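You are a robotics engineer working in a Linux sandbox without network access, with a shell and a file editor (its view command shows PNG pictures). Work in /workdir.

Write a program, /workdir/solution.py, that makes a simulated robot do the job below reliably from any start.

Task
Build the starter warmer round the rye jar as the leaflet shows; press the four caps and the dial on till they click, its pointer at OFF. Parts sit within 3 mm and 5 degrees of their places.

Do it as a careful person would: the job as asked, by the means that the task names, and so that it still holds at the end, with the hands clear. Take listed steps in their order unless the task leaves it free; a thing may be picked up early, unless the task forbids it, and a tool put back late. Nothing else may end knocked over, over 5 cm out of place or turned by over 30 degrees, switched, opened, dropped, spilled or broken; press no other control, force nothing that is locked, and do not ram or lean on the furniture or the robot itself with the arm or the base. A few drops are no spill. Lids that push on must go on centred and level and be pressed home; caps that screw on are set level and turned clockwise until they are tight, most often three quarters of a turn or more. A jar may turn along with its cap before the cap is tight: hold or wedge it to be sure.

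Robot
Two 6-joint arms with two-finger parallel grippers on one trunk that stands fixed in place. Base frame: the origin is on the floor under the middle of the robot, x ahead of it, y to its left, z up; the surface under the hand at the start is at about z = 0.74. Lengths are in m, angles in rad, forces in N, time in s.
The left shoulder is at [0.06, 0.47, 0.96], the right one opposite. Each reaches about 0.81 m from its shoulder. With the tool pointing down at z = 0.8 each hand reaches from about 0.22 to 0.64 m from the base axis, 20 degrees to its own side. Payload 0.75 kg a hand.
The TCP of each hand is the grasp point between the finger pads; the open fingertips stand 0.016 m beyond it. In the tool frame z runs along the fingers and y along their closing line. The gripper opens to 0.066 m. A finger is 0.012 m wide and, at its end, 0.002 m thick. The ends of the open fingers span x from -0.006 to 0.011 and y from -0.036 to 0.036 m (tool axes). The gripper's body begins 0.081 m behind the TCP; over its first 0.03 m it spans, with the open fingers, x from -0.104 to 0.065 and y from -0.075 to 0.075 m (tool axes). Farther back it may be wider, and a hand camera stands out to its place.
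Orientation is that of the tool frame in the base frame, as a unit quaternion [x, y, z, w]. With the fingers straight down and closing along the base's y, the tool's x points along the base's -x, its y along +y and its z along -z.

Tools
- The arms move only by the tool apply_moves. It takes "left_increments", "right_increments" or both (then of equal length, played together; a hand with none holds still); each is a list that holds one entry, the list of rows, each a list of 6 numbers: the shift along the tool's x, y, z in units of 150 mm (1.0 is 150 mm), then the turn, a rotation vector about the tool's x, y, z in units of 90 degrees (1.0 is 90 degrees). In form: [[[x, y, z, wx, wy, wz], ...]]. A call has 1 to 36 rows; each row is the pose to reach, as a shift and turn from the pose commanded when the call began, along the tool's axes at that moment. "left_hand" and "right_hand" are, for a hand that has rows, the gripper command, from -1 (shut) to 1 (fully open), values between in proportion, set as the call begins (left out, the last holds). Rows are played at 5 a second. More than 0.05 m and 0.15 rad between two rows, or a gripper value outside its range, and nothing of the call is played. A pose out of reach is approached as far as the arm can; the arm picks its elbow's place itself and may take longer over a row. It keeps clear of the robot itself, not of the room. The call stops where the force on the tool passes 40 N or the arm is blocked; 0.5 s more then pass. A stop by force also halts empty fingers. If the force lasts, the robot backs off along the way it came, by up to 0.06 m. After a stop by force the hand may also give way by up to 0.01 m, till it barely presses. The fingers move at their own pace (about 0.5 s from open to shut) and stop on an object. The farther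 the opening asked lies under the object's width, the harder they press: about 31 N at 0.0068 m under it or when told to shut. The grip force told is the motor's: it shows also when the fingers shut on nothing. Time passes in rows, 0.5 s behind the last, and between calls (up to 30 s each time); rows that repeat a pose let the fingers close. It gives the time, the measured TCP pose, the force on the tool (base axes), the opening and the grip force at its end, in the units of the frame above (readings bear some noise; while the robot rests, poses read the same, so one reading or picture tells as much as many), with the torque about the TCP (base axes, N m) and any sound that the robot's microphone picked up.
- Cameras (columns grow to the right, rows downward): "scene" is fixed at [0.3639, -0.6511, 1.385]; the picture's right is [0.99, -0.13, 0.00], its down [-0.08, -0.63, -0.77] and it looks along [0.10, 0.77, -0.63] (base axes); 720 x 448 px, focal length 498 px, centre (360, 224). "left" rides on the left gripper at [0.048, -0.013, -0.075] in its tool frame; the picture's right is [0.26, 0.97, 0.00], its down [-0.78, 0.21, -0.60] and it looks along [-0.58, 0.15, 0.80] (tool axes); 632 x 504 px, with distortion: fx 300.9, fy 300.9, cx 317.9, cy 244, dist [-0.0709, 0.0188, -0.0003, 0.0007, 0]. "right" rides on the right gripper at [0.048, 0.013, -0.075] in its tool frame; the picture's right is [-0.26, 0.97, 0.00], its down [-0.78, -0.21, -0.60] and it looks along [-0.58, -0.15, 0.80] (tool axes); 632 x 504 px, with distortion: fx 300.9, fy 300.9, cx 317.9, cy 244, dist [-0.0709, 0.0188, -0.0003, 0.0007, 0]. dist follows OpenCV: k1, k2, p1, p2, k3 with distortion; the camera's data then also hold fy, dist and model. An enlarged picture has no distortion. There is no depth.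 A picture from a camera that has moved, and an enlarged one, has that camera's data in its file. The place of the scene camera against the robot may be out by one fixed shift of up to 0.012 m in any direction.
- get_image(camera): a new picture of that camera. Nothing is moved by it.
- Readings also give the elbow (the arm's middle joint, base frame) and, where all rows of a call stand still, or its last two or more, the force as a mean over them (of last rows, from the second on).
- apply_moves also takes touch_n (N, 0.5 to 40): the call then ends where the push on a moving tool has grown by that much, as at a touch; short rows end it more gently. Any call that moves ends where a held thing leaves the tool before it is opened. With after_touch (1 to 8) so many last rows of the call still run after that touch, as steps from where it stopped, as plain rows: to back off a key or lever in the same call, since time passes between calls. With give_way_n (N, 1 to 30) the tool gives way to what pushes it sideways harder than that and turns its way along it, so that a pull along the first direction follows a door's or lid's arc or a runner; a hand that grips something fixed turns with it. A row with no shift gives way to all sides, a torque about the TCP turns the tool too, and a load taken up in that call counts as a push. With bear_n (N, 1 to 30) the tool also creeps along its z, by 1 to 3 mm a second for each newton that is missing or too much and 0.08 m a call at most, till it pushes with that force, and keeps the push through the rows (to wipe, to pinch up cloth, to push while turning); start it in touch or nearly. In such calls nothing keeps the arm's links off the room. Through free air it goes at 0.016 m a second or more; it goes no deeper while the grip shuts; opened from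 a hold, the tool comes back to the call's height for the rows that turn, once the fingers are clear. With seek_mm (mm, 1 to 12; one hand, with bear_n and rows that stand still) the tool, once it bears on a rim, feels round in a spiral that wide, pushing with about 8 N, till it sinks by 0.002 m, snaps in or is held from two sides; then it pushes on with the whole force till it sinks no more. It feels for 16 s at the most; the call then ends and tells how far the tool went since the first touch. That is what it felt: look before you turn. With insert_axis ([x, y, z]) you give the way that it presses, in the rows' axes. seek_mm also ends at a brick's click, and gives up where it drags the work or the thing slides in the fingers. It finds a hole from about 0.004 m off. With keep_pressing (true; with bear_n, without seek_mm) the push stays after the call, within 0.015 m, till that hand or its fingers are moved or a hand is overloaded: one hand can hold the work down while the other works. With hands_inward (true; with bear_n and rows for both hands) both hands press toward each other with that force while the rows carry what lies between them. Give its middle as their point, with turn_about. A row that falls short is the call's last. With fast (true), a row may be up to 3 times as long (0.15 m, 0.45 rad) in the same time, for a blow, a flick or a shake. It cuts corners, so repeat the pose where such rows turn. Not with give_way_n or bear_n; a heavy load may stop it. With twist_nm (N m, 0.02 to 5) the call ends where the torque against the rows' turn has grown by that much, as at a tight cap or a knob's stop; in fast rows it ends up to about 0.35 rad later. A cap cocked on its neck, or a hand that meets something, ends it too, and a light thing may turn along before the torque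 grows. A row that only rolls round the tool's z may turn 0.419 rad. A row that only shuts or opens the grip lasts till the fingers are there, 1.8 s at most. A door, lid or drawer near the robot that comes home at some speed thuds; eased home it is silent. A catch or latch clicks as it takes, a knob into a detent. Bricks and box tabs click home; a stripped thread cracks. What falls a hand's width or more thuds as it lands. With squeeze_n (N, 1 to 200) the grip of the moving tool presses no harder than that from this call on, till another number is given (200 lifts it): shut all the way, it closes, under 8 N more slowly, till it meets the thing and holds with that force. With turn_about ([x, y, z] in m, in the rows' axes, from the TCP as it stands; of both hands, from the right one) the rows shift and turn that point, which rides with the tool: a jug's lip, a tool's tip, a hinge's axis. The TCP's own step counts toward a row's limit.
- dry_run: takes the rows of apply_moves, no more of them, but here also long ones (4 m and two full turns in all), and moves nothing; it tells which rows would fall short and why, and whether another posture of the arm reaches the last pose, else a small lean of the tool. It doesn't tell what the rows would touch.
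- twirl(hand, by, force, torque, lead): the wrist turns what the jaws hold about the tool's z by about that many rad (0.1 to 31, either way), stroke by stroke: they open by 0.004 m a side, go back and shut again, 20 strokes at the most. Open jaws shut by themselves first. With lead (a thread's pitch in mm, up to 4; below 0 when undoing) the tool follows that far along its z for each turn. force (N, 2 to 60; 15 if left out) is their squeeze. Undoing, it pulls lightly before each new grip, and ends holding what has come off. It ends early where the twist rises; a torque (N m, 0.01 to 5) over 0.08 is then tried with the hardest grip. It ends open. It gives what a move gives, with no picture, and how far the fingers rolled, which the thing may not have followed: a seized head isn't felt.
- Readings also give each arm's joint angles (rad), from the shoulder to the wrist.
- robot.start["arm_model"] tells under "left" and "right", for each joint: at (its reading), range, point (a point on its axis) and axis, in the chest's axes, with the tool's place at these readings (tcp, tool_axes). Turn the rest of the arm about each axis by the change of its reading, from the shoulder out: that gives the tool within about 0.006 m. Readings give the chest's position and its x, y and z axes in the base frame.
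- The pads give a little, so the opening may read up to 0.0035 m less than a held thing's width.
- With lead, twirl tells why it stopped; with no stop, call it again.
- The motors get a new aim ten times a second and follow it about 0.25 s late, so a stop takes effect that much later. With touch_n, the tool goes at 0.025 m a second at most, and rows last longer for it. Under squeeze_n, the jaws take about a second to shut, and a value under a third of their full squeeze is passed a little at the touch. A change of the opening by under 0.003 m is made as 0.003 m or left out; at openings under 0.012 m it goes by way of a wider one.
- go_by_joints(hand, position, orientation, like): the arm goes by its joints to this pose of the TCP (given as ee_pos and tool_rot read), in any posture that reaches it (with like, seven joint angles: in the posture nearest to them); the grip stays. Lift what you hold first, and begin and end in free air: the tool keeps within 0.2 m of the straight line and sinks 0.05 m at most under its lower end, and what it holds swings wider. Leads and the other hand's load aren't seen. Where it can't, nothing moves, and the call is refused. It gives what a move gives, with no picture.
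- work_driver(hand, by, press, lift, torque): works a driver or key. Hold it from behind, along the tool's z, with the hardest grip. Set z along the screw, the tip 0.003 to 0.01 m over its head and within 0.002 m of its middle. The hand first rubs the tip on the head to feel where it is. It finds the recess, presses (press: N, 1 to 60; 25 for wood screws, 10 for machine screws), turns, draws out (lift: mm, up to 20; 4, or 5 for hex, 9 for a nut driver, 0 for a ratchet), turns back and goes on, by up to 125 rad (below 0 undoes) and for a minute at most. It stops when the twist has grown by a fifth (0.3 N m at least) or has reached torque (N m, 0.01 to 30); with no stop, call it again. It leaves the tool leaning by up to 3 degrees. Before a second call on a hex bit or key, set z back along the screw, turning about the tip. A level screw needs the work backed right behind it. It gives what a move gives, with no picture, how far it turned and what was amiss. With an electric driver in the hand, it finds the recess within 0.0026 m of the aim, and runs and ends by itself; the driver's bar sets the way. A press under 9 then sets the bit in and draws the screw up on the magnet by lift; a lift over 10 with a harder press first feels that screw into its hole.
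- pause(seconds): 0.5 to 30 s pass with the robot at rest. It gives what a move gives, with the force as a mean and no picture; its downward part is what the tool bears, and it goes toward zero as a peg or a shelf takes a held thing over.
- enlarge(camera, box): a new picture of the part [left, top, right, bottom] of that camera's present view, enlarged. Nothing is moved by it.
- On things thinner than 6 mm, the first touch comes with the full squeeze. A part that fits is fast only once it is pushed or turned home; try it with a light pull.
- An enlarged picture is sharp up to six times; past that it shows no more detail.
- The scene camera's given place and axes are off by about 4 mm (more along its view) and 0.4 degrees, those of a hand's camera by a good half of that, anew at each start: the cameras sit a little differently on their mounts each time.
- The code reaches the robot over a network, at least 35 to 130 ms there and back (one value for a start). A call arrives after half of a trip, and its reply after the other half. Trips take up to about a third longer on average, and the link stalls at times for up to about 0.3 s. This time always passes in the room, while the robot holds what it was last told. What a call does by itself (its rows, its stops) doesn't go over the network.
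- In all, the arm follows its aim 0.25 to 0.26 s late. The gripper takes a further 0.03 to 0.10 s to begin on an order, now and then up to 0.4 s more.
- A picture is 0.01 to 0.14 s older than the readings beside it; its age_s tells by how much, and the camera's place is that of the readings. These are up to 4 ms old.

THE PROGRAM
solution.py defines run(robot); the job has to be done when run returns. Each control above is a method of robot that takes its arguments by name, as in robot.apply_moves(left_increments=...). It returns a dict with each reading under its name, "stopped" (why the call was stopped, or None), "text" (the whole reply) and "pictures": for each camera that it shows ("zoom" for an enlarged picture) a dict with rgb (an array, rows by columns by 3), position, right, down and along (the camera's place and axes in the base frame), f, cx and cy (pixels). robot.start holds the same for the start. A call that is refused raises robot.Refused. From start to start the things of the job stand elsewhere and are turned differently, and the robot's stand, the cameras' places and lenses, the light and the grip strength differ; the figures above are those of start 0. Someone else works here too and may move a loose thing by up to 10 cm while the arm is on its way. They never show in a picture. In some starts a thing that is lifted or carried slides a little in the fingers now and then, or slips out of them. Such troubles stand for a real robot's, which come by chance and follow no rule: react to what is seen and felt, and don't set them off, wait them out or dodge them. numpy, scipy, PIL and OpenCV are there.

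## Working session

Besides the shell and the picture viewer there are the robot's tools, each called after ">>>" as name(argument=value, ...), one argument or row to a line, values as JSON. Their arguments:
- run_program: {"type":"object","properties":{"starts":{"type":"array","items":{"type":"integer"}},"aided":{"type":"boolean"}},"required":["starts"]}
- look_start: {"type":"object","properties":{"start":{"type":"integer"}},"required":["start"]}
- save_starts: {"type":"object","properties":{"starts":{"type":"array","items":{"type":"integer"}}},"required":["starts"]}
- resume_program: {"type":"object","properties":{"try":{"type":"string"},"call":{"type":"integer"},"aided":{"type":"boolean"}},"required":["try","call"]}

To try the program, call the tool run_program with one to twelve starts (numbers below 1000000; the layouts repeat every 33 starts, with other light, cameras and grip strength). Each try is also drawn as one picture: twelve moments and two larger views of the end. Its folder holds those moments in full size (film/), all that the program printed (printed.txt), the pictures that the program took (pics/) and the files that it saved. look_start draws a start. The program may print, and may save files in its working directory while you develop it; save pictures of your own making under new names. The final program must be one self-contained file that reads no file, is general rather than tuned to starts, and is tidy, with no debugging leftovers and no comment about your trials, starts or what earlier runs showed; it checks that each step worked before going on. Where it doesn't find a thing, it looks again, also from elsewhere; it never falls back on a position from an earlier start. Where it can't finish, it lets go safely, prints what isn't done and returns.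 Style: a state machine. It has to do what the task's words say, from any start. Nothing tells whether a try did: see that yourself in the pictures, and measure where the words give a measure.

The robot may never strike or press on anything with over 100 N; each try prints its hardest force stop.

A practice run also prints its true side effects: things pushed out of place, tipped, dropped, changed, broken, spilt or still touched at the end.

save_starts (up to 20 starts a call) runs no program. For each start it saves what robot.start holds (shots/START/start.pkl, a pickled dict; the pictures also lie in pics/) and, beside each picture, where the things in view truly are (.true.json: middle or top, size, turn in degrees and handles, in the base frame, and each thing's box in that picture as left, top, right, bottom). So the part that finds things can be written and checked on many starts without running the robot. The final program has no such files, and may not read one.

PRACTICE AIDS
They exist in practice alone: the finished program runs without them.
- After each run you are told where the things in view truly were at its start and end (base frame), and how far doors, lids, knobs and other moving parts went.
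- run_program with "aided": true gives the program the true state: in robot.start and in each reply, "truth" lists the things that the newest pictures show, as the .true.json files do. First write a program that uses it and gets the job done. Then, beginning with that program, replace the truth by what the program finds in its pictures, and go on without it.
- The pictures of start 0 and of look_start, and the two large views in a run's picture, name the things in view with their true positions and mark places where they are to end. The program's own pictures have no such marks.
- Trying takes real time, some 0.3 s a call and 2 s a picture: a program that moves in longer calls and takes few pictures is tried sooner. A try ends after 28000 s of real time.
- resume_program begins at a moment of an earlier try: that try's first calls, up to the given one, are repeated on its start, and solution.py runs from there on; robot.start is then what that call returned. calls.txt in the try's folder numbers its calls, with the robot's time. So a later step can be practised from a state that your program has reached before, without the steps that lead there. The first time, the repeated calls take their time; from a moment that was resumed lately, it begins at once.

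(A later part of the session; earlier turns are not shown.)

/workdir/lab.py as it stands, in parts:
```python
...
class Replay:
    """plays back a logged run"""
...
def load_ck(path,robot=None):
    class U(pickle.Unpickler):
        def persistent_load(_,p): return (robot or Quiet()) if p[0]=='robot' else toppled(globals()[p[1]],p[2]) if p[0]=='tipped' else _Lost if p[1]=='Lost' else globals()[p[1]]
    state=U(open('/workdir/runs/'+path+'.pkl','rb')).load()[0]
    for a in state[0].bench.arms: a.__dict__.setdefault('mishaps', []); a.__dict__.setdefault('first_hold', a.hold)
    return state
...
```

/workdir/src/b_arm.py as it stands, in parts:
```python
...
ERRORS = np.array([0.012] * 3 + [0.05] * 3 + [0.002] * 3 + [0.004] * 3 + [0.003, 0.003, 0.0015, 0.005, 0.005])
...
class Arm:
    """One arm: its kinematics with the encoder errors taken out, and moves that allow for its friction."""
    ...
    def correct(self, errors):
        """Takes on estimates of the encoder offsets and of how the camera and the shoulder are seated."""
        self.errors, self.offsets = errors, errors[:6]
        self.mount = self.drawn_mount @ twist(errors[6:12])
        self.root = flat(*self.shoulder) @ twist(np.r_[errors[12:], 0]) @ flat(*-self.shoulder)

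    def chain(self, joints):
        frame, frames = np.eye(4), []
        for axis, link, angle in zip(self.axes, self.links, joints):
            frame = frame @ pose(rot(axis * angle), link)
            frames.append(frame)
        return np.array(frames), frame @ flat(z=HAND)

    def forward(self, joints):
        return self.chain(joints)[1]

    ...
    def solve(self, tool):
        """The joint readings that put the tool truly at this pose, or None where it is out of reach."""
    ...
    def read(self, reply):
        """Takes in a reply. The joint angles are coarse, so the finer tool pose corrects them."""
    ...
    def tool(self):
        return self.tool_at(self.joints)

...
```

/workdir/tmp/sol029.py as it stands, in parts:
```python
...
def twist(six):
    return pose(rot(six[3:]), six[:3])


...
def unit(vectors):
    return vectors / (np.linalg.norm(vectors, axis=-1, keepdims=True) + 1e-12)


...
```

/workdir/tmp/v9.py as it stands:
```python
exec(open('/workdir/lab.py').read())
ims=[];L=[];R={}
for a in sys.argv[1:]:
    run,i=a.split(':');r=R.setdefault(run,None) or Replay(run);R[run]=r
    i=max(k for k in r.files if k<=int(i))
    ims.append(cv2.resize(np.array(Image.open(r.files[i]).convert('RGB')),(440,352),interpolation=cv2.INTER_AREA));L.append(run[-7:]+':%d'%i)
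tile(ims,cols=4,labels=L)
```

```bash
cd /workdir; grep -c " ok " tmp/syn_c.txt; grep BAD tmp/syn_c.txt | cut -c1-330; echo; sed -n '/@4[0-9][0-9] .*choose/,$p' runs/036_start78/trace.txt | cut -c1-230 | head -48
```

```text
106
84 BAD worst 2 [base r t-0 56mm 11deg] Dia:l0 Pla:l2 Jar:r0 Pos:l1 Pos:l1 Pos:l0 FAIL the post cannot be brought to its place [0.576 0.584] [(0, 0), (0, 0)] 11s
87 BAD worst 5 [post rack l t-0 21mm 7deg] [pane rack l t5 39mm 14deg] (Cap r2) [base r t20 39mm -3deg] Dia:l3 Pla:l1 Jar:l5 Pos:l2 Pos:l2 Pos:l0 FAIL the post cannot be brought to its place [0.6   0.612] [(39, 14), (21, 7)] 70s
115 BAD worst 1 [pane rack l t-0 38mm 10deg] [base l t-0 30mm -1deg] [base r t-0 6mm -3deg] Dia:l0 Pla:l1 (Jar l3) Jar:l1 Pos:l1 Pos:l1 Pos:l0 FAIL the post cannot be brought to its place [0.586 0.625] [(38, 10), (0, 0)] 12s
138 BAD worst 0 (Dia l5) [pane rack l t-0 31mm 5deg] [base l t-5 40mm -1deg] [base r t30 5mm -3deg] [base l t-10 7mm 3deg] <moved dial> FAIL the dial cannot be brought to its place [0.582 0.625] [(31, 5), (0, 0)] 34s
140 BAD worst 0 [pane rack l t-0 130mm 0deg] [pane rack l t-0 100mm 0deg] [pane rack l t-0 11mm 3deg] (Cap l1) (Cap r1) (Cap r1) [base r t20 60mm -24deg] [base l t-0 16mm 10deg] [base r t-0 9mm 2deg] [base l t-0 5mm -3deg] FAIL the dial cannot be brought to its place [0.582 0.569] [(39, 3), (0, 0)] 22s
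156 BAD worst 0 Dia:l0 <moved heat plate> Pla:l0 FAIL the jar cannot be brought to its place [0.506 0.607] [(0, 0), (0, 0)] 7s
162 BAD worst 7 (Pla l2) [pane rack l t-0 110mm 0deg] (Jar l19) [pane rack l t5 70mm 12deg] [base l t5 60mm -1deg] [base r t25 9mm -1deg] <moved dial> Dia:l0 Pla:l2 Jar:l6 Pos:l5 Pos:l1 Pos:l1 Pos:l7 Pan:l4 Pan:l1 Pan:l1 FAIL the pane cannot be brought to its place [0.574 0.632] [(40, 12), (0, 0)] 26s
179 BAD worst 1 (Dia l1) <moved cap> (Cap r1) (Cap l1) [base r t20 138mm -77deg] [base r t10 19mm -10deg] Dia:l1 Pla:l0 FAIL the jar cannot be brought to its place [0.509 0.584] [(0, 0), (0, 0)] 15s

@416 550s choose
pick jar left tilt 55 cost 9.2 [0.645 0.036] -> [0.372 0.188] 75
   sight jar [ 0.5  0.8  0.6 -0.5 -0.3  1.2] 1.0 56
   glide -9.6,2.9,7/2 -7.5,0.8,9/2 -4.9,-0.4,11/2 -3.1,-0.2,12/2 -1.6,-0.4,11/3 -1.6,-0.0,7/3 0.3,0.9,8/2 0.4,1.0,7/2 0.3,1.1,6/4 1.9,-0.8,9/2 1.5,-1.0,8/2 -0.6,0.6,5/2 -0.6,-0.1,5/2 -0.6,-0.0,5/1 -1.5,0.2,-1/3
   sight jar [-0.1 -0.1  0.7 -0.3  0.5 -0.7] 0.87 40
   grip [  1.7   0.   -0.7  69.1 -22.3 -15.5] 52.5
   [440 580.9s] stopped in row 5 (left hand): the arm was blocked; the commanded pose is now the measured one
Setback: the left arm was stopped: stopped in row 5 (left hand): the arm was blocked; the commanded pose is now the measured one.
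@440 581s recover
   hold [  1.6  -1.1  -0.2  -8.6 -42.1  50.2] 0.91 40
@476 614s arrange
@476 614s choose
pick jar left tilt 60 cost 10.7 [0.647 0.037] -> [0.372 0.188] 75
   glide 0.5,-1.0,9/1 1.5,-1.6,10/0 0.5,-0.5,6/1 -0.1,-0.2,2/1 -0.5,-0.1,0/0 2.1,-1.0,12/-0 2.5,-1.7,12/-0 0.4,1.4,7/0 0.6,0.3,7/0 0.9,-0.9,7/-0 -0.8,-0.1,4/1 0.4,-1.4,5/0 -0.9,-0.3,3/0 0.6,-0.1,4/-1 0.4,-0.0,4/-1 -0.2,0.1,3/2 -0.
   sight jar [ 0.5  0.6  0.7 -0.6  0.1 -4. ] 1.0 56
   glide -9.9,1.3,7/2 -7.7,1.3,5/2 -5.4,-0.2,5/3 -3.3,-1.4,6/3 -1.4,0.4,5/2 -0.6,0.3,3/1 -0.4,0.0,-1/3
   sight jar [ 0.2 -0.   0.5 -0.5  0.4  3.1] 0.85 39
   grip [  1.1  -0.1  -0.1  87.4  -5.7 -20.2] 51.8
   [491 630.1s] stopped in row 5 (left hand): the arm was blocked; the commanded pose is now the measured one
Setback: the left arm was stopped: stopped in row 5 (left hand): the arm was blocked; the commanded pose is now the measured one.
@491 630s recover
   hold [  1.9  -1.2  -0.4  -9.2 -64.3  65.5] 0.89 34
@528 664s arrange
@528 664s choose
pick jar left tilt 45 cost 10.8 [0.648 0.038] -> [0.372 0.188] 75
   glide -0.1,-2.5,10/0 1.3,-1.0,10/0 0.3,-0.6,7/1 0.5,0.4,4/1 0.7,0.3,3/0 -0.8,1.4,-1/1 0.1,0.5,9/1 -0.1,0.6,7/2 -0.4,0.5,4/2 -0.3,0.9,3/2 0.7,-0.7,3/2 1.1,-0.9,4/1 1.8,-0.8,3/0 1.3,-1.4,4/-2 0.7,-1.2,3/-1 -0.0,-0.7,2/4 -0.5,-0.6
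   sight jar [-0.6  0.5  0.5 -0.2 -0.5 -2.2] 1.0 56
   glide -6.6,2.6,11/2 -4.1,1.0,14/2 -2.0,1.2,13/2 -0.9,0.5,13/2 -1.0,0.7,10/2 -1.0,0.8,10/2 -1.0,0.8,7/2 -0.8,0.8,7/2 0.2,-1.0,9/2 0.6,-0.4,9/2 0.7,-0.4,9/2 0.1,-0.1,7/1 -0.1,0.6,5/1 0.6,-0.8,6/1 0.4,1.1,3/2 0.2,1.2,1/2 -0.8,1.2,
   sight jar [-0.  -0.4  0.7 -0.7 -0.9 -9.4] 0.64 36
   grip [  3.4   1.2   1.5  19.6 -51.  -12.5] 52.5
   [553 689.8s] stopped in row 6 (left hand): the arm was blocked; the commanded pose is now the measured one
Setback: the left arm was stopped: stopped in row 6 (left hand): the arm was blocked; the commanded pose is now the measured one.
@553 690s recover
   hold [  0.3  -0.4  -0.2  -3.6 -11.   17.1] 0.6 26
@591 725s arrange
drag pane rack left tilt -0 [0.537 0.182] -> [0.501 0.19 ] -7
   glide 1.1,-2.1,12/0 1.3,-0.4,7/0 0.9,0.3,5/-0 0.4,-0.6,4/-0 -0.4,-1.8,2/1 -0.6,-1.6,1/-0 -0.1,-0.5,0/-0 0.3,0.5,10/-1 -0.3,1.2,6/1 -0.3,1.3,6/0 -0.2,1.2,6/0 0.9,0.2,6/0 2.0,-0.5,6/-1 0.1,-0.0,5/-1 -0.4,-1.4,4/-1 -0.9,-1.8,3/0 -
   sight pane rack [ 0.2 -0.8 -1.7  3.9 -1.   6.1] 0.65 94
   sight pane [ 0.4 -0.  -1.6  6.5 -0.5 -2.6] 0.91 48
   glide 0.7,0.2,13/1 -0.1,0.7,10/1 -0.3,1.0,9/2 -0.5,1.1,9/1 0.3,0.5,8/2 0.5,0.4,8/2 0.8,0.1,7/2 0.2,0.4,6/1 -0.0,0.5,6/2 -0.8,0.2,5/2 -1.2,0.5,3/2 -0.1,-0.2,2/1 0.2,-0.4,-1/2
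   sight pane rack [-0.1 -0.1 -2.2  3.2 -0.4  0.7] 0.54 65
   sight pane [-0.  -0.  -2.   7.9 -0.3  0.7] 0.89 39
   grip [-0.3  0.1  0.2  2.2  1.  -0.7] 1.9
@614 751s arrange
pick jar left tilt 45 cost 9.5 [0.649 0.038] -> [0.344 0.272] -75
   sight jar [ 0.2 -0.3  0.7 -0.6 -0.6 -2.1] 1.0 56
   glide -4.8,4.7,13/1 -2.4,2.2,15/2 -0.7,0.9,15/3 -1.4,0.4,14/1 -0.8,-1.4,14/1 -1.3,-1.0,11/1 -0.5,0.9,8/2 -0.2,1.9,6/1 0.1,2.2,5/2 0.6,-0.0,7/1 0.8,-0.3,7/1 -0.0,-1.0,6/0 -0.6,-1.0,5/1 -0.6,-0.9,5/1 -1.2,-0.4,1/2 -0.4,-0.2,0/1
   sight jar [-0.5  0.   0.3 -0.5  0.3 -4.6] 0.88 49
```

```bash
cd /workdir; cat > tmp/c1.py <<'E'
exec(open('/workdir/lab.py').read())
run=sys.argv[1];r=Replay(run);side=sys.argv[2]
b=load_ck(run+'/'+sys.argv[3])[0].bench;arm=getattr(b,side)
for i in map(int,sys.argv[4:]):
    n,k,rep,_=r.log[i]
    if side+'_ee_pos' not in rep: continue
    arm.read(rep);inc=np.array(k.get(side+'_increments',[[[0]*6]]))[0]
    print(i,'rows',len(inc),'last',inc[-1]*([150]*3+[90]*3),'q',arm.joints,'tool',arm.tool[:3,3],'F',arm.force,rep['stopped'] and 'STOP')
E
python3 tmp/c1.py 036_start78 left ck_416 436 437 438 439 440 441 442 489 490 491 551 552 553; grep "pick jar" runs/03[0-6]*/trace.txt | sed 's/.trace.txt:pick jar//' | awk '$4>30 || $4<-15' ; python3 tmp/v9.py 036_start78:418 036_start78:438 036_start78:442 036_start78:551
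```

```text
436 rows 1 last [ 0.56   0.144  0.708  0.112 -0.024 -0.027] q [ 0.729  1.126  0.836 -0.976  0.432  1.312] tool [0.645 0.037 0.81 ] F [-6.4  6.8  3. ] None
438 rows 4 last [-7.332 -0.992 -3.865 -0.145 -0.266 -0.465] q [ 0.727  1.126  0.834 -0.962  0.431  1.3  ] tool [0.645 0.037 0.81 ] F [-2.1  3.5  1.1] None
439 rows 2 last [-17.36   -2.967 -11.573   0.215  -0.203  -0.192] q [ 0.728  1.121  0.833 -0.92   0.442  1.26 ] tool [0.644 0.038 0.81 ] F [ 4.3 -3.7 -4.2] None
440 rows 28 last [ 168.244   84.079 -252.2    -66.49    -5.67   -40.524] q [ 0.728  1.097  0.82  -0.73   0.547  1.042] tool [0.636 0.047 0.813] F [ 4.8 -4.6 -2. ] STOP
441 rows 7 last [-15.559 -10.789   0.425  -0.809  -6.519  -1.359] q [ 0.749  1.116  0.786 -0.93   0.536  1.241] tool [0.644 0.036 0.829] F [-6.5  6.4  1.9] None
489 rows 4 last [-7.864 -1.564 -2.301  0.085 -0.445 -0.442] q [ 0.732  1.136  0.859 -1.232  0.412  1.58 ] tool [0.649 0.037 0.811] F [-2.7  3.1  0.8] None
490 rows 2 last [-20.238  -3.222 -10.132   0.197  -0.626  -0.319] q [ 0.731  1.133  0.857 -1.169  0.414  1.517] tool [0.648 0.038 0.81 ] F [ 4.5 -4.4 -4.8] None
491 rows 28 last [ 149.736   87.267 -267.404  -70.452   -6.041  -35.566] q [ 0.733  1.104  0.853 -0.937  0.489  1.252] tool [0.641 0.045 0.813] F [ 2.7 -3.3 -0.8] STOP
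551 rows 4 last [-8.639  2.335 -3.779 -0.199 -0.364 -0.233] q [ 0.671  1.136  0.737 -0.33   0.471  0.535] tool [0.648 0.039 0.81 ] F [-1.6  1.3 -0.5] None
552 rows 2 last [-16.369  -1.836 -13.968   0.075  -0.459  -0.008] q [ 0.67   1.135  0.732 -0.307  0.492  0.511] tool [0.647 0.04  0.809] F [ 8.2 -6.9 -2.9] None
553 rows 23 last [ 218.788   30.391 -231.519  -58.57    -3.591  -49.162] q [ 0.67   1.117  0.668 -0.23   0.67   0.417] tool [0.639 0.047 0.824] F [ 4.8 -4.2 -1.6] STOP
runs/030_start12 left tilt 55 cost 7.3 [0.645 0.036] -> [0.46  0.028] 30
runs/030_start14 left tilt 40 cost 4.7 [0.602 0.003] -> [ 0.296 -0.084] -75
runs/030_start16 left tilt 35 cost 3.9 [0.62  0.044] -> [ 0.3   -0.056] -75
runs/031_start14 left tilt 40 cost 4.9 [0.603 0.003] -> [0.248 0.092] -90
runs/031_start18 right tilt 40 cost 4.8 [ 0.655 -0.072] -> [ 0.304 -0.052] 90
runs/031_start5 right tilt 35 cost 6.8 [ 0.667 -0.116] -> [0.382 0.06 ] 62
runs/032_start38 right tilt 35 cost 6.8 [ 0.667 -0.115] -> [0.378 0.072] 67
runs/032_start40 left tilt 40 cost 3.9 [0.654 0.092] -> [ 0.336 -0.032] -60
runs/032_start45 left tilt 55 cost 7.4 [0.645 0.036] -> [0.46  0.028] 30
runs/032_start47 left tilt 40 cost 4.9 [0.603 0.003] -> [0.248 0.096] -90
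runs/034_start49 left tilt 35 cost 3.8 [0.62  0.044] -> [ 0.296 -0.072] -75
runs/034_start51 right tilt 40 cost 4.8 [ 0.656 -0.073] -> [ 0.304 -0.052] 90
runs/035_start71 right tilt 35 cost 6.8 [ 0.666 -0.116] -> [0.385 0.065] 59
runs/035_start73 left tilt 35 cost 3.8 [0.654 0.092] -> [ 0.336 -0.056] -75
runs/036_start104 right tilt 35 cost 6.9 [ 0.666 -0.114] -> [0.392 0.054] 67
runs/036_start78 left tilt 55 cost 9.2 [0.645 0.036] -> [0.372 0.188] 75
runs/036_start78 left tilt 60 cost 10.7 [0.647 0.037] -> [0.372 0.188] 75
runs/036_start78 left tilt 45 cost 10.8 [0.648 0.038] -> [0.372 0.188] 75
runs/036_start78 left tilt 45 cost 9.5 [0.649 0.038] -> [0.344 0.272] -75
runs/036_start78 left tilt 55 cost 12.3 [0.649 0.036] -> [0.364 0.192] 75
runs/036_start80 left tilt 40 cost 4.8 [0.603 0.002] -> [ 0.432 -0.02 ] 30
runs/036_start82 left tilt 35 cost 3.7 [0.62  0.044] -> [ 0.3   -0.076] -75
runs/036_start84 right tilt 40 cost 4.8 [ 0.656 -0.072] -> [ 0.304 -0.056] 90
```

View /workdir/runs/036_start78/film.png

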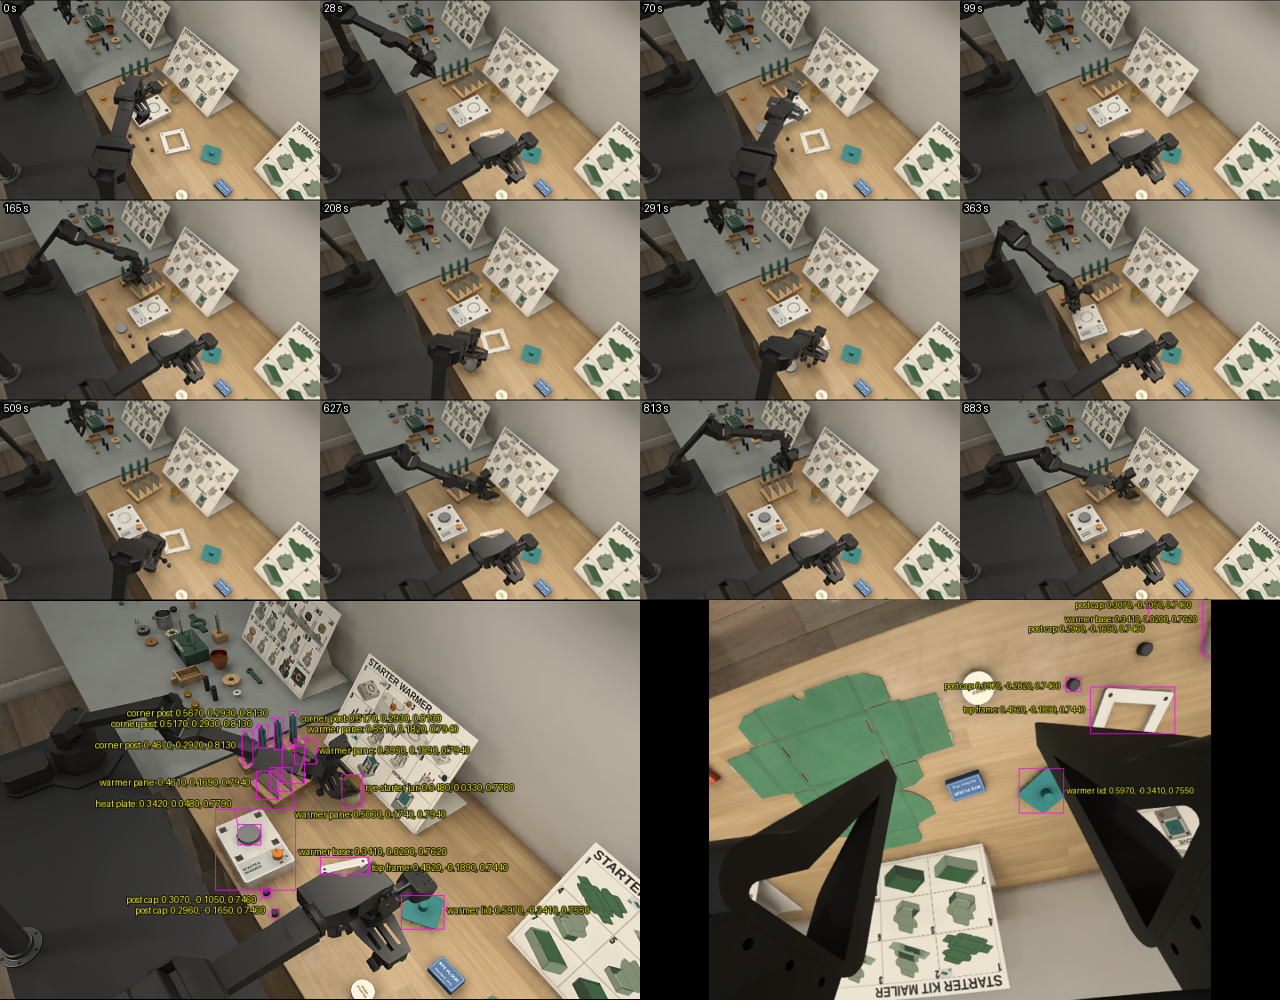

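```bash
cd /workdir; cat > tmp/c2.py <<'E'
exec(open('/workdir/lab.py').read())
def show(run,ck,side,ids,m=8):
    r=Replay(run);b=load_ck(run+'/'+ck)[0].bench;arm=getattr(b,side);arm.correct(np.zeros(len(ERRORS)))
    for i in ids:
        k=max(j for j in range(i) if side+'_ee_pos' in r.log[j][2]);arm.read(r.log[k][2]);T=arm.forward(arm.joints);q0=arm.joints;t0=r.log[k][2]['time_s']
        inc=np.array(r.log[i][1][side+'_increments'])[0]*([.15]*3+[np.pi/2]*3)
        print(run,i,'from',q0,T[:3,3])
        for row in inc[:m]:
            F=T@twist(row);q=arm.solve(F);print('     ',(F[:3,3]-T[:3,3])*1e3,None if q is None else (q-q0)*1e3)
        arm.read(r.log[i][2]);print('   got',(arm.forward(arm.joints)[:3,3]-T[:3,3])*1e3,(arm.joints-q0)*1e3,arm.force,'%.1fs'%(r.log[i][2]['time_s']-t0),r.log[i][2]['stopped'])
show('036_start78','ck_416','left',(439,440,441,553))
r=Replay('032_start45');print([l for l in open('/workdir/runs/032_start45/trace.txt') if l.startswith(('@','pick'))][:30])
E
python3 tmp/c2.py
```

```text
036_start78 439 from [ 0.727  1.126  0.834 -0.962  0.431  1.3  ] [0.646 0.04  0.809]
      [ 0.275 -0.734 15.088] [  0.032 -28.946   7.935  30.615   7.902 -31.523]
      [ 0.189 -0.756 21.06 ] [  0.063 -40.795  10.827  46.256  13.13  -48.762]
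   got [-1.601  0.732 -0.035] [  0.15   -4.539  -0.218  41.863  11.424 -40.092] [ 4.3 -3.7 -4.2] 1.0s None
036_start78 440 from [ 0.728  1.121  0.833 -0.92   0.442  1.26 ] [0.645 0.04  0.809]
      [-0.785  0.022 24.245] [  0.159 -48.829   9.463  76.488  28.084 -82.474]
      [ 1.147 -2.256 59.385] [   0.32   -98.018   -7.579  150.338   63.282 -165.756]
      [ 0.814 -2.563 88.491] [   0.48  -139.153  -26.53   222.383  106.898 -248.776]
      [  0.465  -2.898 117.605] [   0.64  -171.33   -62.708  290.31   159.677 -329.38 ]
      [  0.102  -3.259 146.726] [   0.799 -192.745 -119.264  353.15   222.98  -406.964]
      [ -0.28   -3.653 175.855] [   0.958 -199.648 -203.321  411.168  299.891 -482.63 ]
      [ -0.28   -3.653 175.855] [   0.958 -199.648 -203.321  411.168  299.891 -482.63 ]
      [-21.56    1.024 162.244] [  29.072 -231.48  -143.152  389.332  392.037 -362.083]
   got [-8.119  8.381  2.644] [   0.557  -24.254  -13.44   190.136  104.606 -218.006] [ 4.8 -4.6 -2. ] 1.7s stopped in row 5 (left hand): the arm was blocked; the commanded pose is now the measured one
036_start78 441 from [ 0.728  1.097  0.82  -0.73   0.547  1.042] [0.636 0.049 0.811]
      [ 0.422 -1.218 40.4  ] [  0.182 -72.327  11.924  48.949  31.673 -55.849]
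      [ 0.422 -1.218 40.4  ] [  0.182 -72.327  11.924  48.949  31.673 -55.849]
      [  8.16  -12.337  22.588] [  24.117   14.903  -47.255 -187.947    3.271  186.514]
      [  8.16  -12.337  22.588] [  24.117   14.903  -47.255 -187.947    3.271  186.514]
      [  8.152 -12.189  11.985] [  24.046   34.685  -50.36  -210.208   -6.435  212.562]
      [  8.152 -12.189  11.985] [  24.046   34.685  -50.36  -210.208   -6.435  212.562]
      [  8.152 -12.189  11.985] [  24.046   34.685  -50.36  -210.208   -6.435  212.562]
   got [  7.768 -10.5    15.452] [  21.013   19.191  -33.444 -200.054  -10.785  199.101] [-6.5  6.4  1.9] 2.0s None
036_start78 553 from [ 0.67   1.135  0.732 -0.307  0.492  0.511] [0.647 0.041 0.808]
      [-0.913 -0.078 19.871] [  0.158 -35.271  -1.076  27.376  40.861 -30.329]
      [ 1.154 -2.184 50.93 ] [  0.336 -72.307 -26.478  50.193  87.241 -57.045]
      [ 0.873 -2.448 75.934] [   0.503 -101.953  -52.397   71.909  140.789  -83.326]
      [  0.572  -2.726 100.936] [   0.67  -122.896  -95.182   92.306  202.542 -109.078]
      [  0.572  -2.726 100.936] [   0.67  -122.896  -95.182   92.306  202.542 -109.078]
      [-24.846  -2.235  88.924] [  33.569 -166.029  -12.523   48.638  266.599   45.707]
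      [-50.77    1.294  78.822] [  66.462 -208.994   69.763    5.004  330.809  200.422]
      [-76.863   7.683  70.764] [  99.349 -251.856  151.81   -38.622  395.098  355.084]
   got [-7.988  5.899 15.368] [  0.118 -18.198 -63.817  76.906 177.625 -93.994] [ 4.8 -4.2 -1.6] 2.2s stopped in row 6 (left hand): the arm was blocked; the commanded pose is now the measured one
['@61 121s arrange\n', '@79 159s arrange\n', 'pick heat plate right tilt -0 cost 1.1 [0.307 0.019] -> [ 0.324 -0.236] 15\n', '@117 201s arrange\n', 'pick cap right tilt -0 cost 0.5 [ 0.388 -0.105] -> [ 0.32 -0.16] 0\n', '@154 237s arrange\n', 'pick cap right tilt -0 cost 1.0 [ 0.322 -0.044] -> [ 0.4  -0.28] -30\n', '@201 282s arrange\n', '@246 332s arrange\n', '@270 361s arrange\n', '@288 412s choose\n', 'pick dial left tilt 10 cost 0.8 [0.312 0.251] -> [ 0.385 -0.028] 69\n', '@336 462s choose\n', 'pick heat plate right tilt 10 cost 0.8 [ 0.324 -0.236] -> [0.34 0.06] -69\n', '@361 494s choose\n', 'pick jar left tilt 55 cost 7.4 [0.645 0.036] -> [0.46  0.028] 30\n', '@429 565s choose\n', 'pick jar left tilt 10 cost 0.6 [0.462 0.028] -> [0.341 0.06 ] -10\n', '@471 605s choose\n', 'pick post left tilt 5 cost 0.2 [0.568 0.295] -> [0.395 0.016] -84\n', '@511 653s choose\n', 'pick post left tilt -0 cost 0.0 [0.518 0.296] -> [0.296 0.005] -85\n', '@559 703s choose\n', 'pick post left tilt -0 cost 0.0 [0.467 0.295] -> [0.384 0.115] -84\n', '@614 758s choose\n', 'pick post left tilt 10 cost 0.5 [0.617 0.297] -> [0.285 0.104] -85\n', '@666 816s choose\n', 'pick pane left tilt -5 cost 1.0 [0.468 0.198] -> [0.346 0.01 ] -84\n', '@730 879s choose\n', 'pick pane left tilt 5 cost 0.8 [0.513 0.197] -> [0.39  0.066] 6\n']
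```

```bash
cd /workdir; cat > tmp/c3.py <<'E'
exec(open('/workdir/lab.py').read())
import os,re
for d in sorted(_g.glob('/workdir/runs/03[0-6]_start*')):
    run=os.path.basename(d)
    if not os.path.exists(d+'/log.pkl'): continue
    log=pickle.load(open(d+'/log.pkl','rb'))
    class R: start=log[0][2]
    for i,(n,k,rep,_) in enumerate(log):
        for side in('left','right'):
            if n=='apply_moves' and k.get(side+'_hand')==-1 and .05<rep[side+'_opening']<.0545:
                arm=Arm(R,side);arm.read(rep);T=arm.tool;q0=arm.joints;r=np.hypot(*(T[:2,3]-arm.shoulder[:2]))
                if r<.66: continue
                f=arm.chain(q0)[0];rad=lambda p:np.hypot(*(p[:2]-arm.shoulder[:2]))
                tau=9.81*(.79*.72*rad(f[2,:3,3])+.737*(.37*rad(f[2,:3,3])+.63*rad(f[3,:3,3]))+.96*(.38*rad(f[3,:3,3])+.62*r))
                o=[]
                for j in (i+1,i+2):
                    if log[j][0]!='apply_moves':break
                    arm.read(log[j][2]);F=arm.force;p=arm.tool[:3,3]-arm.shoulder;u=unit(p*[1,1,0])
                    o.append('dq1 %.0f dz %.0f tq %.1f %s'%((arm.joints-q0)[1]*1e3,(arm.tool[2,3]-T[2,3])*1e3,p[2]*(F@u)-(p@u)*F[2],'STOP' if log[j][2]['stopped'] else '%.1fs/%d'%(log[j][2]['time_s']-log[j-1][2]['time_s'],len(log[j][1][side+'_increments'][0]))))
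                print(run[:3],run[9:],side[0],'r %.3f q1 %.2f tau %.2f'%(r,q0[1],tau),*o,sep=' | ')
E
python3 tmp/c3.py | sort -t'|' -k4
```

```text
031 | 35 | r | r 0.660 q1 0.99 tau 10.84 | dq1 -0 dz 0 tq 2.6 1.0s/2 | dq1 -361 dz 58 tq 1.2 2.9s/11
036 | 108 | r | r 0.660 q1 0.99 tau 10.85 | dq1 -5 dz 1 tq 1.9 1.1s/2 | dq1 -324 dz 57 tq 0.5 2.7s/10
031 | 42 | r | r 0.661 q1 1.02 tau 10.92 | dq1 -1 dz -0 tq 2.4 1.0s/2 | dq1 -324 dz 55 tq 0.9 2.9s/11
035 | 75 | r | r 0.661 q1 1.02 tau 10.93 | dq1 1 dz 0 tq 2.9 1.0s/2 | dq1 -343 dz 57 tq 0.7 2.8s/11
035 | 66 | r | r 0.668 q1 1.01 tau 10.94 | dq1 -1 dz 3 tq 2.5 1.0s/2 | dq1 -315 dz 52 tq 0.6 2.6s/10
031 | 6 | r | r 0.668 q1 1.04 tau 11.02 | dq1 1 dz 7 tq 3.1 0.9s/2 | dq1 -377 dz 53 tq 1.0 2.8s/11
035 | 72 | r | r 0.668 q1 1.05 tau 11.02 | dq1 -1 dz -0 tq 1.6 1.0s/2 | dq1 -362 dz 60 tq 0.9 2.9s/11
036 | 105 | r | r 0.668 q1 1.05 tau 11.02 | dq1 -2 dz -0 tq 2.1 1.0s/2 | dq1 -387 dz 57 tq 1.1 2.9s/11
036 | 99 | r | r 0.669 q1 1.01 tau 10.95 | dq1 -0 dz 2 tq 3.0 1.0s/2 | dq1 -329 dz 56 tq 1.1 2.7s/10
032 | 39 | r | r 0.669 q1 1.04 tau 11.02 | dq1 0 dz 1 tq 1.9 1.1s/2 | dq1 -391 dz 58 tq 1.3 2.9s/11
035 | 76 | l | r 0.677 q1 0.98 tau 10.89 | dq1 -1 dz 6 tq 2.8 1.0s/2 | dq1 -363 dz 15 tq -0.0 3.6s/15
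032 | 43 | l | r 0.677 q1 0.98 tau 10.90 | dq1 -2 dz 1 tq 1.9 0.9s/2 | dq1 -365 dz 18 tq 0.9 3.4s/13
034 | 77 | r | r 0.678 q1 1.02 tau 11.00 | dq1 -2 dz 0 tq 2.3 0.9s/2 | dq1 -129 dz 18 tq 0.5 3.1s/12
032 | 44 | r | r 0.680 q1 1.01 tau 10.99 | dq1 -5 dz 0 tq 1.1 1.0s/2 | dq1 -131 dz 14 tq -0.8 3.0s/12
031 | 8 | r | r 0.690 q1 1.03 tau 11.09 | dq1 -2 dz 0 tq 2.5 0.9s/2 | dq1 -490 dz 15 tq -0.4 4.9s/19
035 | 74 | r | r 0.691 q1 1.02 tau 11.07 | dq1 -5 dz 1 tq 2.0 1.1s/2 | dq1 -486 dz 15 tq 0.0 4.6s/19
032 | 41 | r | r 0.691 q1 1.03 tau 11.10 | dq1 -1 dz 2 tq 3.1 1.0s/2 | dq1 -493 dz 13 tq 0.2 4.6s/19
032 | 40 | l | r 0.701 q1 1.05 tau 11.14 | dq1 0 dz 1 tq 2.4 1.0s/2 | dq1 -346 dz 22 tq 0.2 4.2s/17
035 | 73 | l | r 0.701 q1 1.08 tau 11.24 | dq1 -0 dz 1 tq 2.8 1.0s/2 | dq1 -316 dz 21 tq -0.1 5.0s/21
034 | 49 | l | r 0.705 q1 1.08 tau 11.26 | dq1 -1 dz 4 tq 3.2 1.1s/2 | dq1 -349 dz 13 tq -0.3 4.5s/19
030 | 16 | l | r 0.706 q1 1.08 tau 11.28 | dq1 -1 dz 4 tq 3.5 0.9s/2 | dq1 -384 dz 14 tq -0.3 4.7s/19
031 | 5 | r | r 0.707 q1 1.06 tau 11.23 | dq1 -4 dz 0 tq 1.8 1.1s/2 | dq1 -320 dz 48 tq 1.6 3.5s/14
032 | 38 | r | r 0.707 q1 1.07 tau 11.25 | dq1 -2 dz 0 tq 2.1 1.1s/2 | dq1 -280 dz 46 tq 1.6 3.6s/14
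036 | 104 | r | r 0.708 q1 1.07 tau 11.25 | dq1 -1 dz 0 tq 1.9 1.0s/2 | dq1 -290 dz 44 tq 2.1 3.5s/14
035 | 71 | r | r 0.708 q1 1.07 tau 11.26 | dq1 -1 dz 3 tq 4.0 0.9s/2 | dq1 -321 dz 44 tq 1.2 3.3s/13
036 | 82 | l | r 0.708 q1 1.08 tau 11.29 | dq1 -2 dz 0 tq 2.9 1.0s/2 | dq1 -324 dz 15 tq -0.4 4.4s/18
036 | 80 | l | r 0.716 q1 1.08 tau 11.31 | dq1 -1 dz 2 tq 2.4 0.9s/2 | dq1 -298 dz 14 tq -0.9 3.8s/14
031 | 14 | l | r 0.717 q1 1.08 tau 11.30 | dq1 -3 dz 0 tq 1.8 1.1s/2 | dq1 -602 dz 20 tq -0.2 5.7s/24
032 | 47 | l | r 0.717 q1 1.08 tau 11.30 | dq1 -3 dz 0 tq 2.5 1.0s/2 | dq1 -607 dz 22 tq -0.5 5.8s/24
030 | 14 | l | r 0.717 q1 1.09 tau 11.32 | dq1 -0 dz 2 tq 2.6 1.0s/2 | dq1 -253 dz 22 tq 0.1 4.4s/18
034 | 51 | r | r 0.718 q1 1.08 tau 11.32 | dq1 -3 dz 0 tq 2.6 1.0s/2 | dq1 -519 dz 13 tq -0.5 4.9s/21
031 | 18 | r | r 0.718 q1 1.09 tau 11.33 | dq1 -2 dz 0 tq 1.0 1.0s/2 | dq1 -524 dz 14 tq -0.3 5.2s/21
036 | 84 | r | r 0.719 q1 1.09 tau 11.33 | dq1 -0 dz 3 tq 2.9 1.0s/2 | dq1 -518 dz 9 tq -0.5 5.0s/21
036 | 78 | l | r 0.727 q1 1.13 tau 11.36 | dq1 -5 dz -0 tq 2.2 1.0s/2 | dq1 -29 dz 3 tq 0.4 STOP
030 | 12 | l | r 0.727 q1 1.13 tau 11.36 | dq1 -6 dz 0 tq 1.9 1.2s/2 | dq1 -131 dz 7 tq 1.0 3.4s/13
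032 | 45 | l | r 0.728 q1 1.12 tau 11.34 | dq1 -0 dz -0 tq 2.5 1.0s/2 | dq1 -149 dz 17 tq 0.9 3.6s/14
036 | 78 | l | r 0.729 q1 1.14 tau 11.45 | dq1 -1 dz -1 tq 0.5 1.0s/2 | dq1 -19 dz 15 tq 0.3 STOP
036 | 78 | l | r 0.730 q1 1.14 tau 11.36 | dq1 -3 dz -1 tq 2.6 1.0s/2 | dq1 -33 dz 2 tq -0.0 STOP
036 | 78 | l | r 0.732 q1 1.12 tau 11.46 | dq1 -1 dz -2 tq 1.9 1.0s/2 | dq1 -12 dz 10 tq -0.0 STOP
036 | 78 | l | r 0.733 q1 1.14 tau 11.42 | dq1 -1 dz -2 tq 1.9 1.0s/2 | dq1 -23 dz 1 tq 0.1 STOP
```

```bash
cd /workdir; grep -n "^@\|^pick\|^drag \|Setback\|^reseat\|^push" runs/036_start83/trace.txt | sed -n 1,200p | cut -c1-120 | grep -v "arrange$\|choose$" | head -40; grep -n -B22 -A22 "pane is in the way" runs/036_start83/trace.txt | cut -c1-250
```

```text
2:pick top frame right tilt -0 cost 1.2 [ 0.427 -0.149] -> [ 0.452 -0.252] -60
9:pick cap right tilt -5 cost 0.7 [ 0.297 -0.069] -> [ 0.296 -0.22 ] -15
17:drag base left tilt -5 [0.492 0.02 ] -> [ 0.381 -0.023] 59
33:drag base left tilt -0 [ 0.405 -0.008] -> [0.341 0.03 ] 26
44:drag base right tilt 5 [0.345 0.026] -> [0.336 0.031] 0
51:drag base right tilt 5 [0.345 0.026] -> [0.335 0.031] 0
58:drag base right tilt 5 [0.344 0.026] -> [0.335 0.031] 1
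65:drag base right tilt 5 [0.344 0.025] -> [0.336 0.031] 1
72:drag base left tilt -0 [0.344 0.025] -> [0.337 0.031] 2
80:pick dial left tilt 25 cost 1.7 [0.338 0.29 ] -> [ 0.448 -0.048] -75
87:pick dial right tilt 5 cost 0.2 [ 0.448 -0.049] -> [ 0.367 -0.066] 72
104:push dial right tilt 5 cost 0.2 [ 0.367 -0.067] -> [ 0.367 -0.066] -0
112:pick heat plate left tilt -0 cost 0.2 [0.301 0.179] -> [0.339 0.029] -49
127:pick jar right tilt 20 cost 1.9 [ 0.582 -0.118] -> [0.338 0.029] 26
144:pick post left tilt 10 cost 1.0 [0.58  0.271] -> [ 0.386 -0.024] -88
161:pick post left tilt -0 cost 0.0 [0.529 0.276] -> [ 0.285 -0.017] -89
180:pick post left tilt -0 cost 0.0 [0.479 0.28 ] -> [0.391 0.076] -89
197:pick post left tilt -0 cost 0.0 [0.429 0.283] -> [0.292 0.083] -89
216:pick pane left tilt -10 cost 1.5 [0.387 0.165] -> [ 0.335 -0.021] -93
219:Setback: the pane is in the way of the fingers.
220:@777 1000s recover
223:pick pane left tilt -10 cost 1.5 [0.44  0.166] -> [ 0.335 -0.021] -94
243:pick pane left tilt -10 cost 1.1 [0.485 0.165] -> [0.389 0.026] 177
262:pick pane left tilt 5 cost 0.7 [0.394 0.167] -> [0.289 0.032] -3
281:pick pane left tilt 5 cost 0.8 [0.527 0.165] -> [0.342 0.079] 86
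300:pick top frame right tilt -0 cost 0.1 [ 0.453 -0.252] -> [0.339 0.029] -31
317:pick cap right tilt 5 cost 0.1 [ 0.539 -0.307] -> [ 0.386 -0.025] 40
332:pick cap right tilt -0 cost 0.0 [ 0.328 -0.163] -> [ 0.286 -0.018] 25
347:pick cap right tilt 25 cost 3.3 [ 0.357 -0.268] -> [0.392 0.076] -64
361:pick cap right tilt 15 cost 1.5 [ 0.296 -0.22 ] -> [0.295 0.083] -65
377:push cap right tilt 15 cost 1.5 [0.292 0.083] -> [0.295 0.083] -3
385:Setback: the cap has not clicked.
386:@1331 1585s recover
389:reseat cap left tilt 5 cost 0.6 [0.292 0.082] -> [0.292 0.084] -3
405:push cap left tilt 5 cost 0.6 [0.291 0.084] -> [0.292 0.084] -1
413:Setback: the cap has not clicked.
414:@1402 1660s recover
417:reseat cap left tilt -0 cost 0.0 [0.291 0.084] -> [0.291 0.085] -0
433:push cap left tilt -0 cost 0.0 [0.291 0.084] -> [0.291 0.085] 2
441:Setback: the cap has not clicked.
197-pick post left tilt -0 cost 0.0 [0.429 0.283] -> [0.292 0.083] -89
198-   sight post rack [ 0.9 -0.3  1.1  0.9 -0.8  4.3] 0.87 73
199-   sight post [-0.   0.   0.6 -0.8 -2.3 -2.5] 1.0 30
200-   glide -0.7,-0.9,12/3 -0.8,-0.4,10/2 -1.0,0.3,8/2 -1.1,0.4,8/2 -0.4,0.3,7/2 0.7,0.0,7/2 0.6,0.1,6/2 1.3,-0.1,6/3 0.6,0.0,4/2 0.3,0.2,2/3 0.3,-0.2,1/3 0.1,-0.0,-0/2
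201-   sight post rack [-0.7  0.4  0.1  0.3 -0.4 -1.6] 0.97 56
202-   sight post [ 0.   0.  -0.9  2.6 -2.2 -1.9] 0.96 23
203-   grip [-0.5  0.5 -1.   1.  -2.9 -0.9] 15.2
204-   hold [-1.  -0.3  0.   0.7 -2.  13.6] 0.78 87
205-   base [ 0.  -0.7 -1.2 -1.9  0.8  0.5] 0.86 128 4
206-   glide 0.5,-0.5,9/1 0.4,-0.6,8/3 0.3,-1.0,6/2 0.1,-0.3,4/1 -0.1,0.2,2/2 -0.0,-0.1,-0/2
207-   hold [ 0.  -0.3 -0.1  0.2 -0.5 11.9] 0.77 86
208-   base [ 0.  -0.2 -0.9 -1.9  0.8 -1.6] 0.87 122 4
209-   [765 984.5s] the left tool went since the first touch: [-0.0012, -0.0005, -0.0016]
210-   glide -0.5,0.5,28/3 -0.6,0.5,25/0 -0.3,0.4,24/2 -0.4,0.6,24/1 0.1,0.3,23/2 -0.2,0.4,21/1 0.5,-0.7,21/12
211-   seek [  4.   -6.7  -2.5 -24.7 -27.4   3.5]
212-   down -2.5 [-3.4  6.3 23.9]
213-   base [-0.1  0.2 -1.2 -4.6 -1.3 -1.8] 0.87 198 4
214-   check [-0.4  1.1  0.7  4.8  0.  -6. ] 0.93 26
215-@770 990s choose
216-pick pane left tilt -10 cost 1.5 [0.387 0.165] -> [ 0.335 -0.021] -93
217-   sight pane rack [ 1.3 -0.4 -2.4  2.7 -0.5 -0.6] 0.64 87
218-   sight pane [ 0.6 -0.  -2.2 80.8  0.2 -1.6] 0.78 43
219:Setback: the pane is in the way of the fingers.
220-@777 1000s recover
221-@785 1011s arrange
222-@785 1011s choose
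223-pick pane left tilt -10 cost 1.5 [0.44  0.166] -> [ 0.335 -0.021] -94
224-   glide 4.4,-7.3,33/16 2.6,-7.1,33/19 2.1,-6.6,33/20
225-   sight pane rack [-1.   0.2 -2.5 -0.5  0.1 -2.3] 0.67 110
226-   sight pane [ 0.1  0.  -2.8  2.4  0.2 -3. ] 0.85 44
227-   glide -0.3,-1.5,10/0 -1.7,0.2,8/1 -0.9,0.9,8/1 -0.8,1.0,8/2 0.4,0.0,7/1 0.5,-0.0,6/1 0.4,0.1,6/1 0.8,-0.1,5/2 0.5,-0.3,4/2 -0.1,0.6,3/0 -1.7,1.1,-1/2
228-   sight pane rack [ 0.2 -0.2 -3.5 -1.7  0.4  0.8] 0.47 62
229-   sight pane [ 0.6  0.  -3.5  3.4  1.   2.3] 1.0 47
230-   grip [ 0.2 -1.9 -0.   5.5  9.7 -6.8] 2.0
231-   hold [ 0.2 -0.  -0.8  3.3  0.8  0.3] 0.89 66
232-   base [ 0.4  0.7  0.4 -0.1 -0.3  5. ] 0.51 207 4
233-   glide -0.3,0.5,3/2 -0.0,0.1,2/2 0.2,-0.4,2/2 0.0,-0.1,-1/0
234-   hold [ 0.  -0.1 -0.4  2.9 -1.3  0. ] 0.86 64
235-   base [ 0.   0.   0.3  0.5 -0.7 -0.2] 0.53 206 4
236-   glide 0.1,-0.6,105/2 0.4,-0.6,103/2 -0.3,0.8,100/2 -0.3,0.9,100/0 -0.2,1.0,100/-0 -0.8,0.3,100/0 -1.2,-0.3,100/-1 -0.1,-2.1,100/1 -0.2,-1.4,98/2 -0.2,-0.6,96/1 0.1,-0.4,94/2 0.8,0.1,94/0 0.7,0.2,94/0 0.9,0.1,93/2 0.6,0.7,86/2 0.9,0.0,84/2 0.3,
237-   down -1.8 [ 0.8 -1.6  6.6]
238-   hold [-3.  -0.2 -0.9  2.2  6.5  0.4] 0.83 60
239-   in [-3.1 -1.  -1.4 -9.8 -5.4  8. ]
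240-   base [ 0.2 -0.5  0.2  1.3 -0.6 -1.1] 0.47 120 4
241-   check [-0.  -0.3 -0.1  1.4 -0.   9.4] 0.94 29
```

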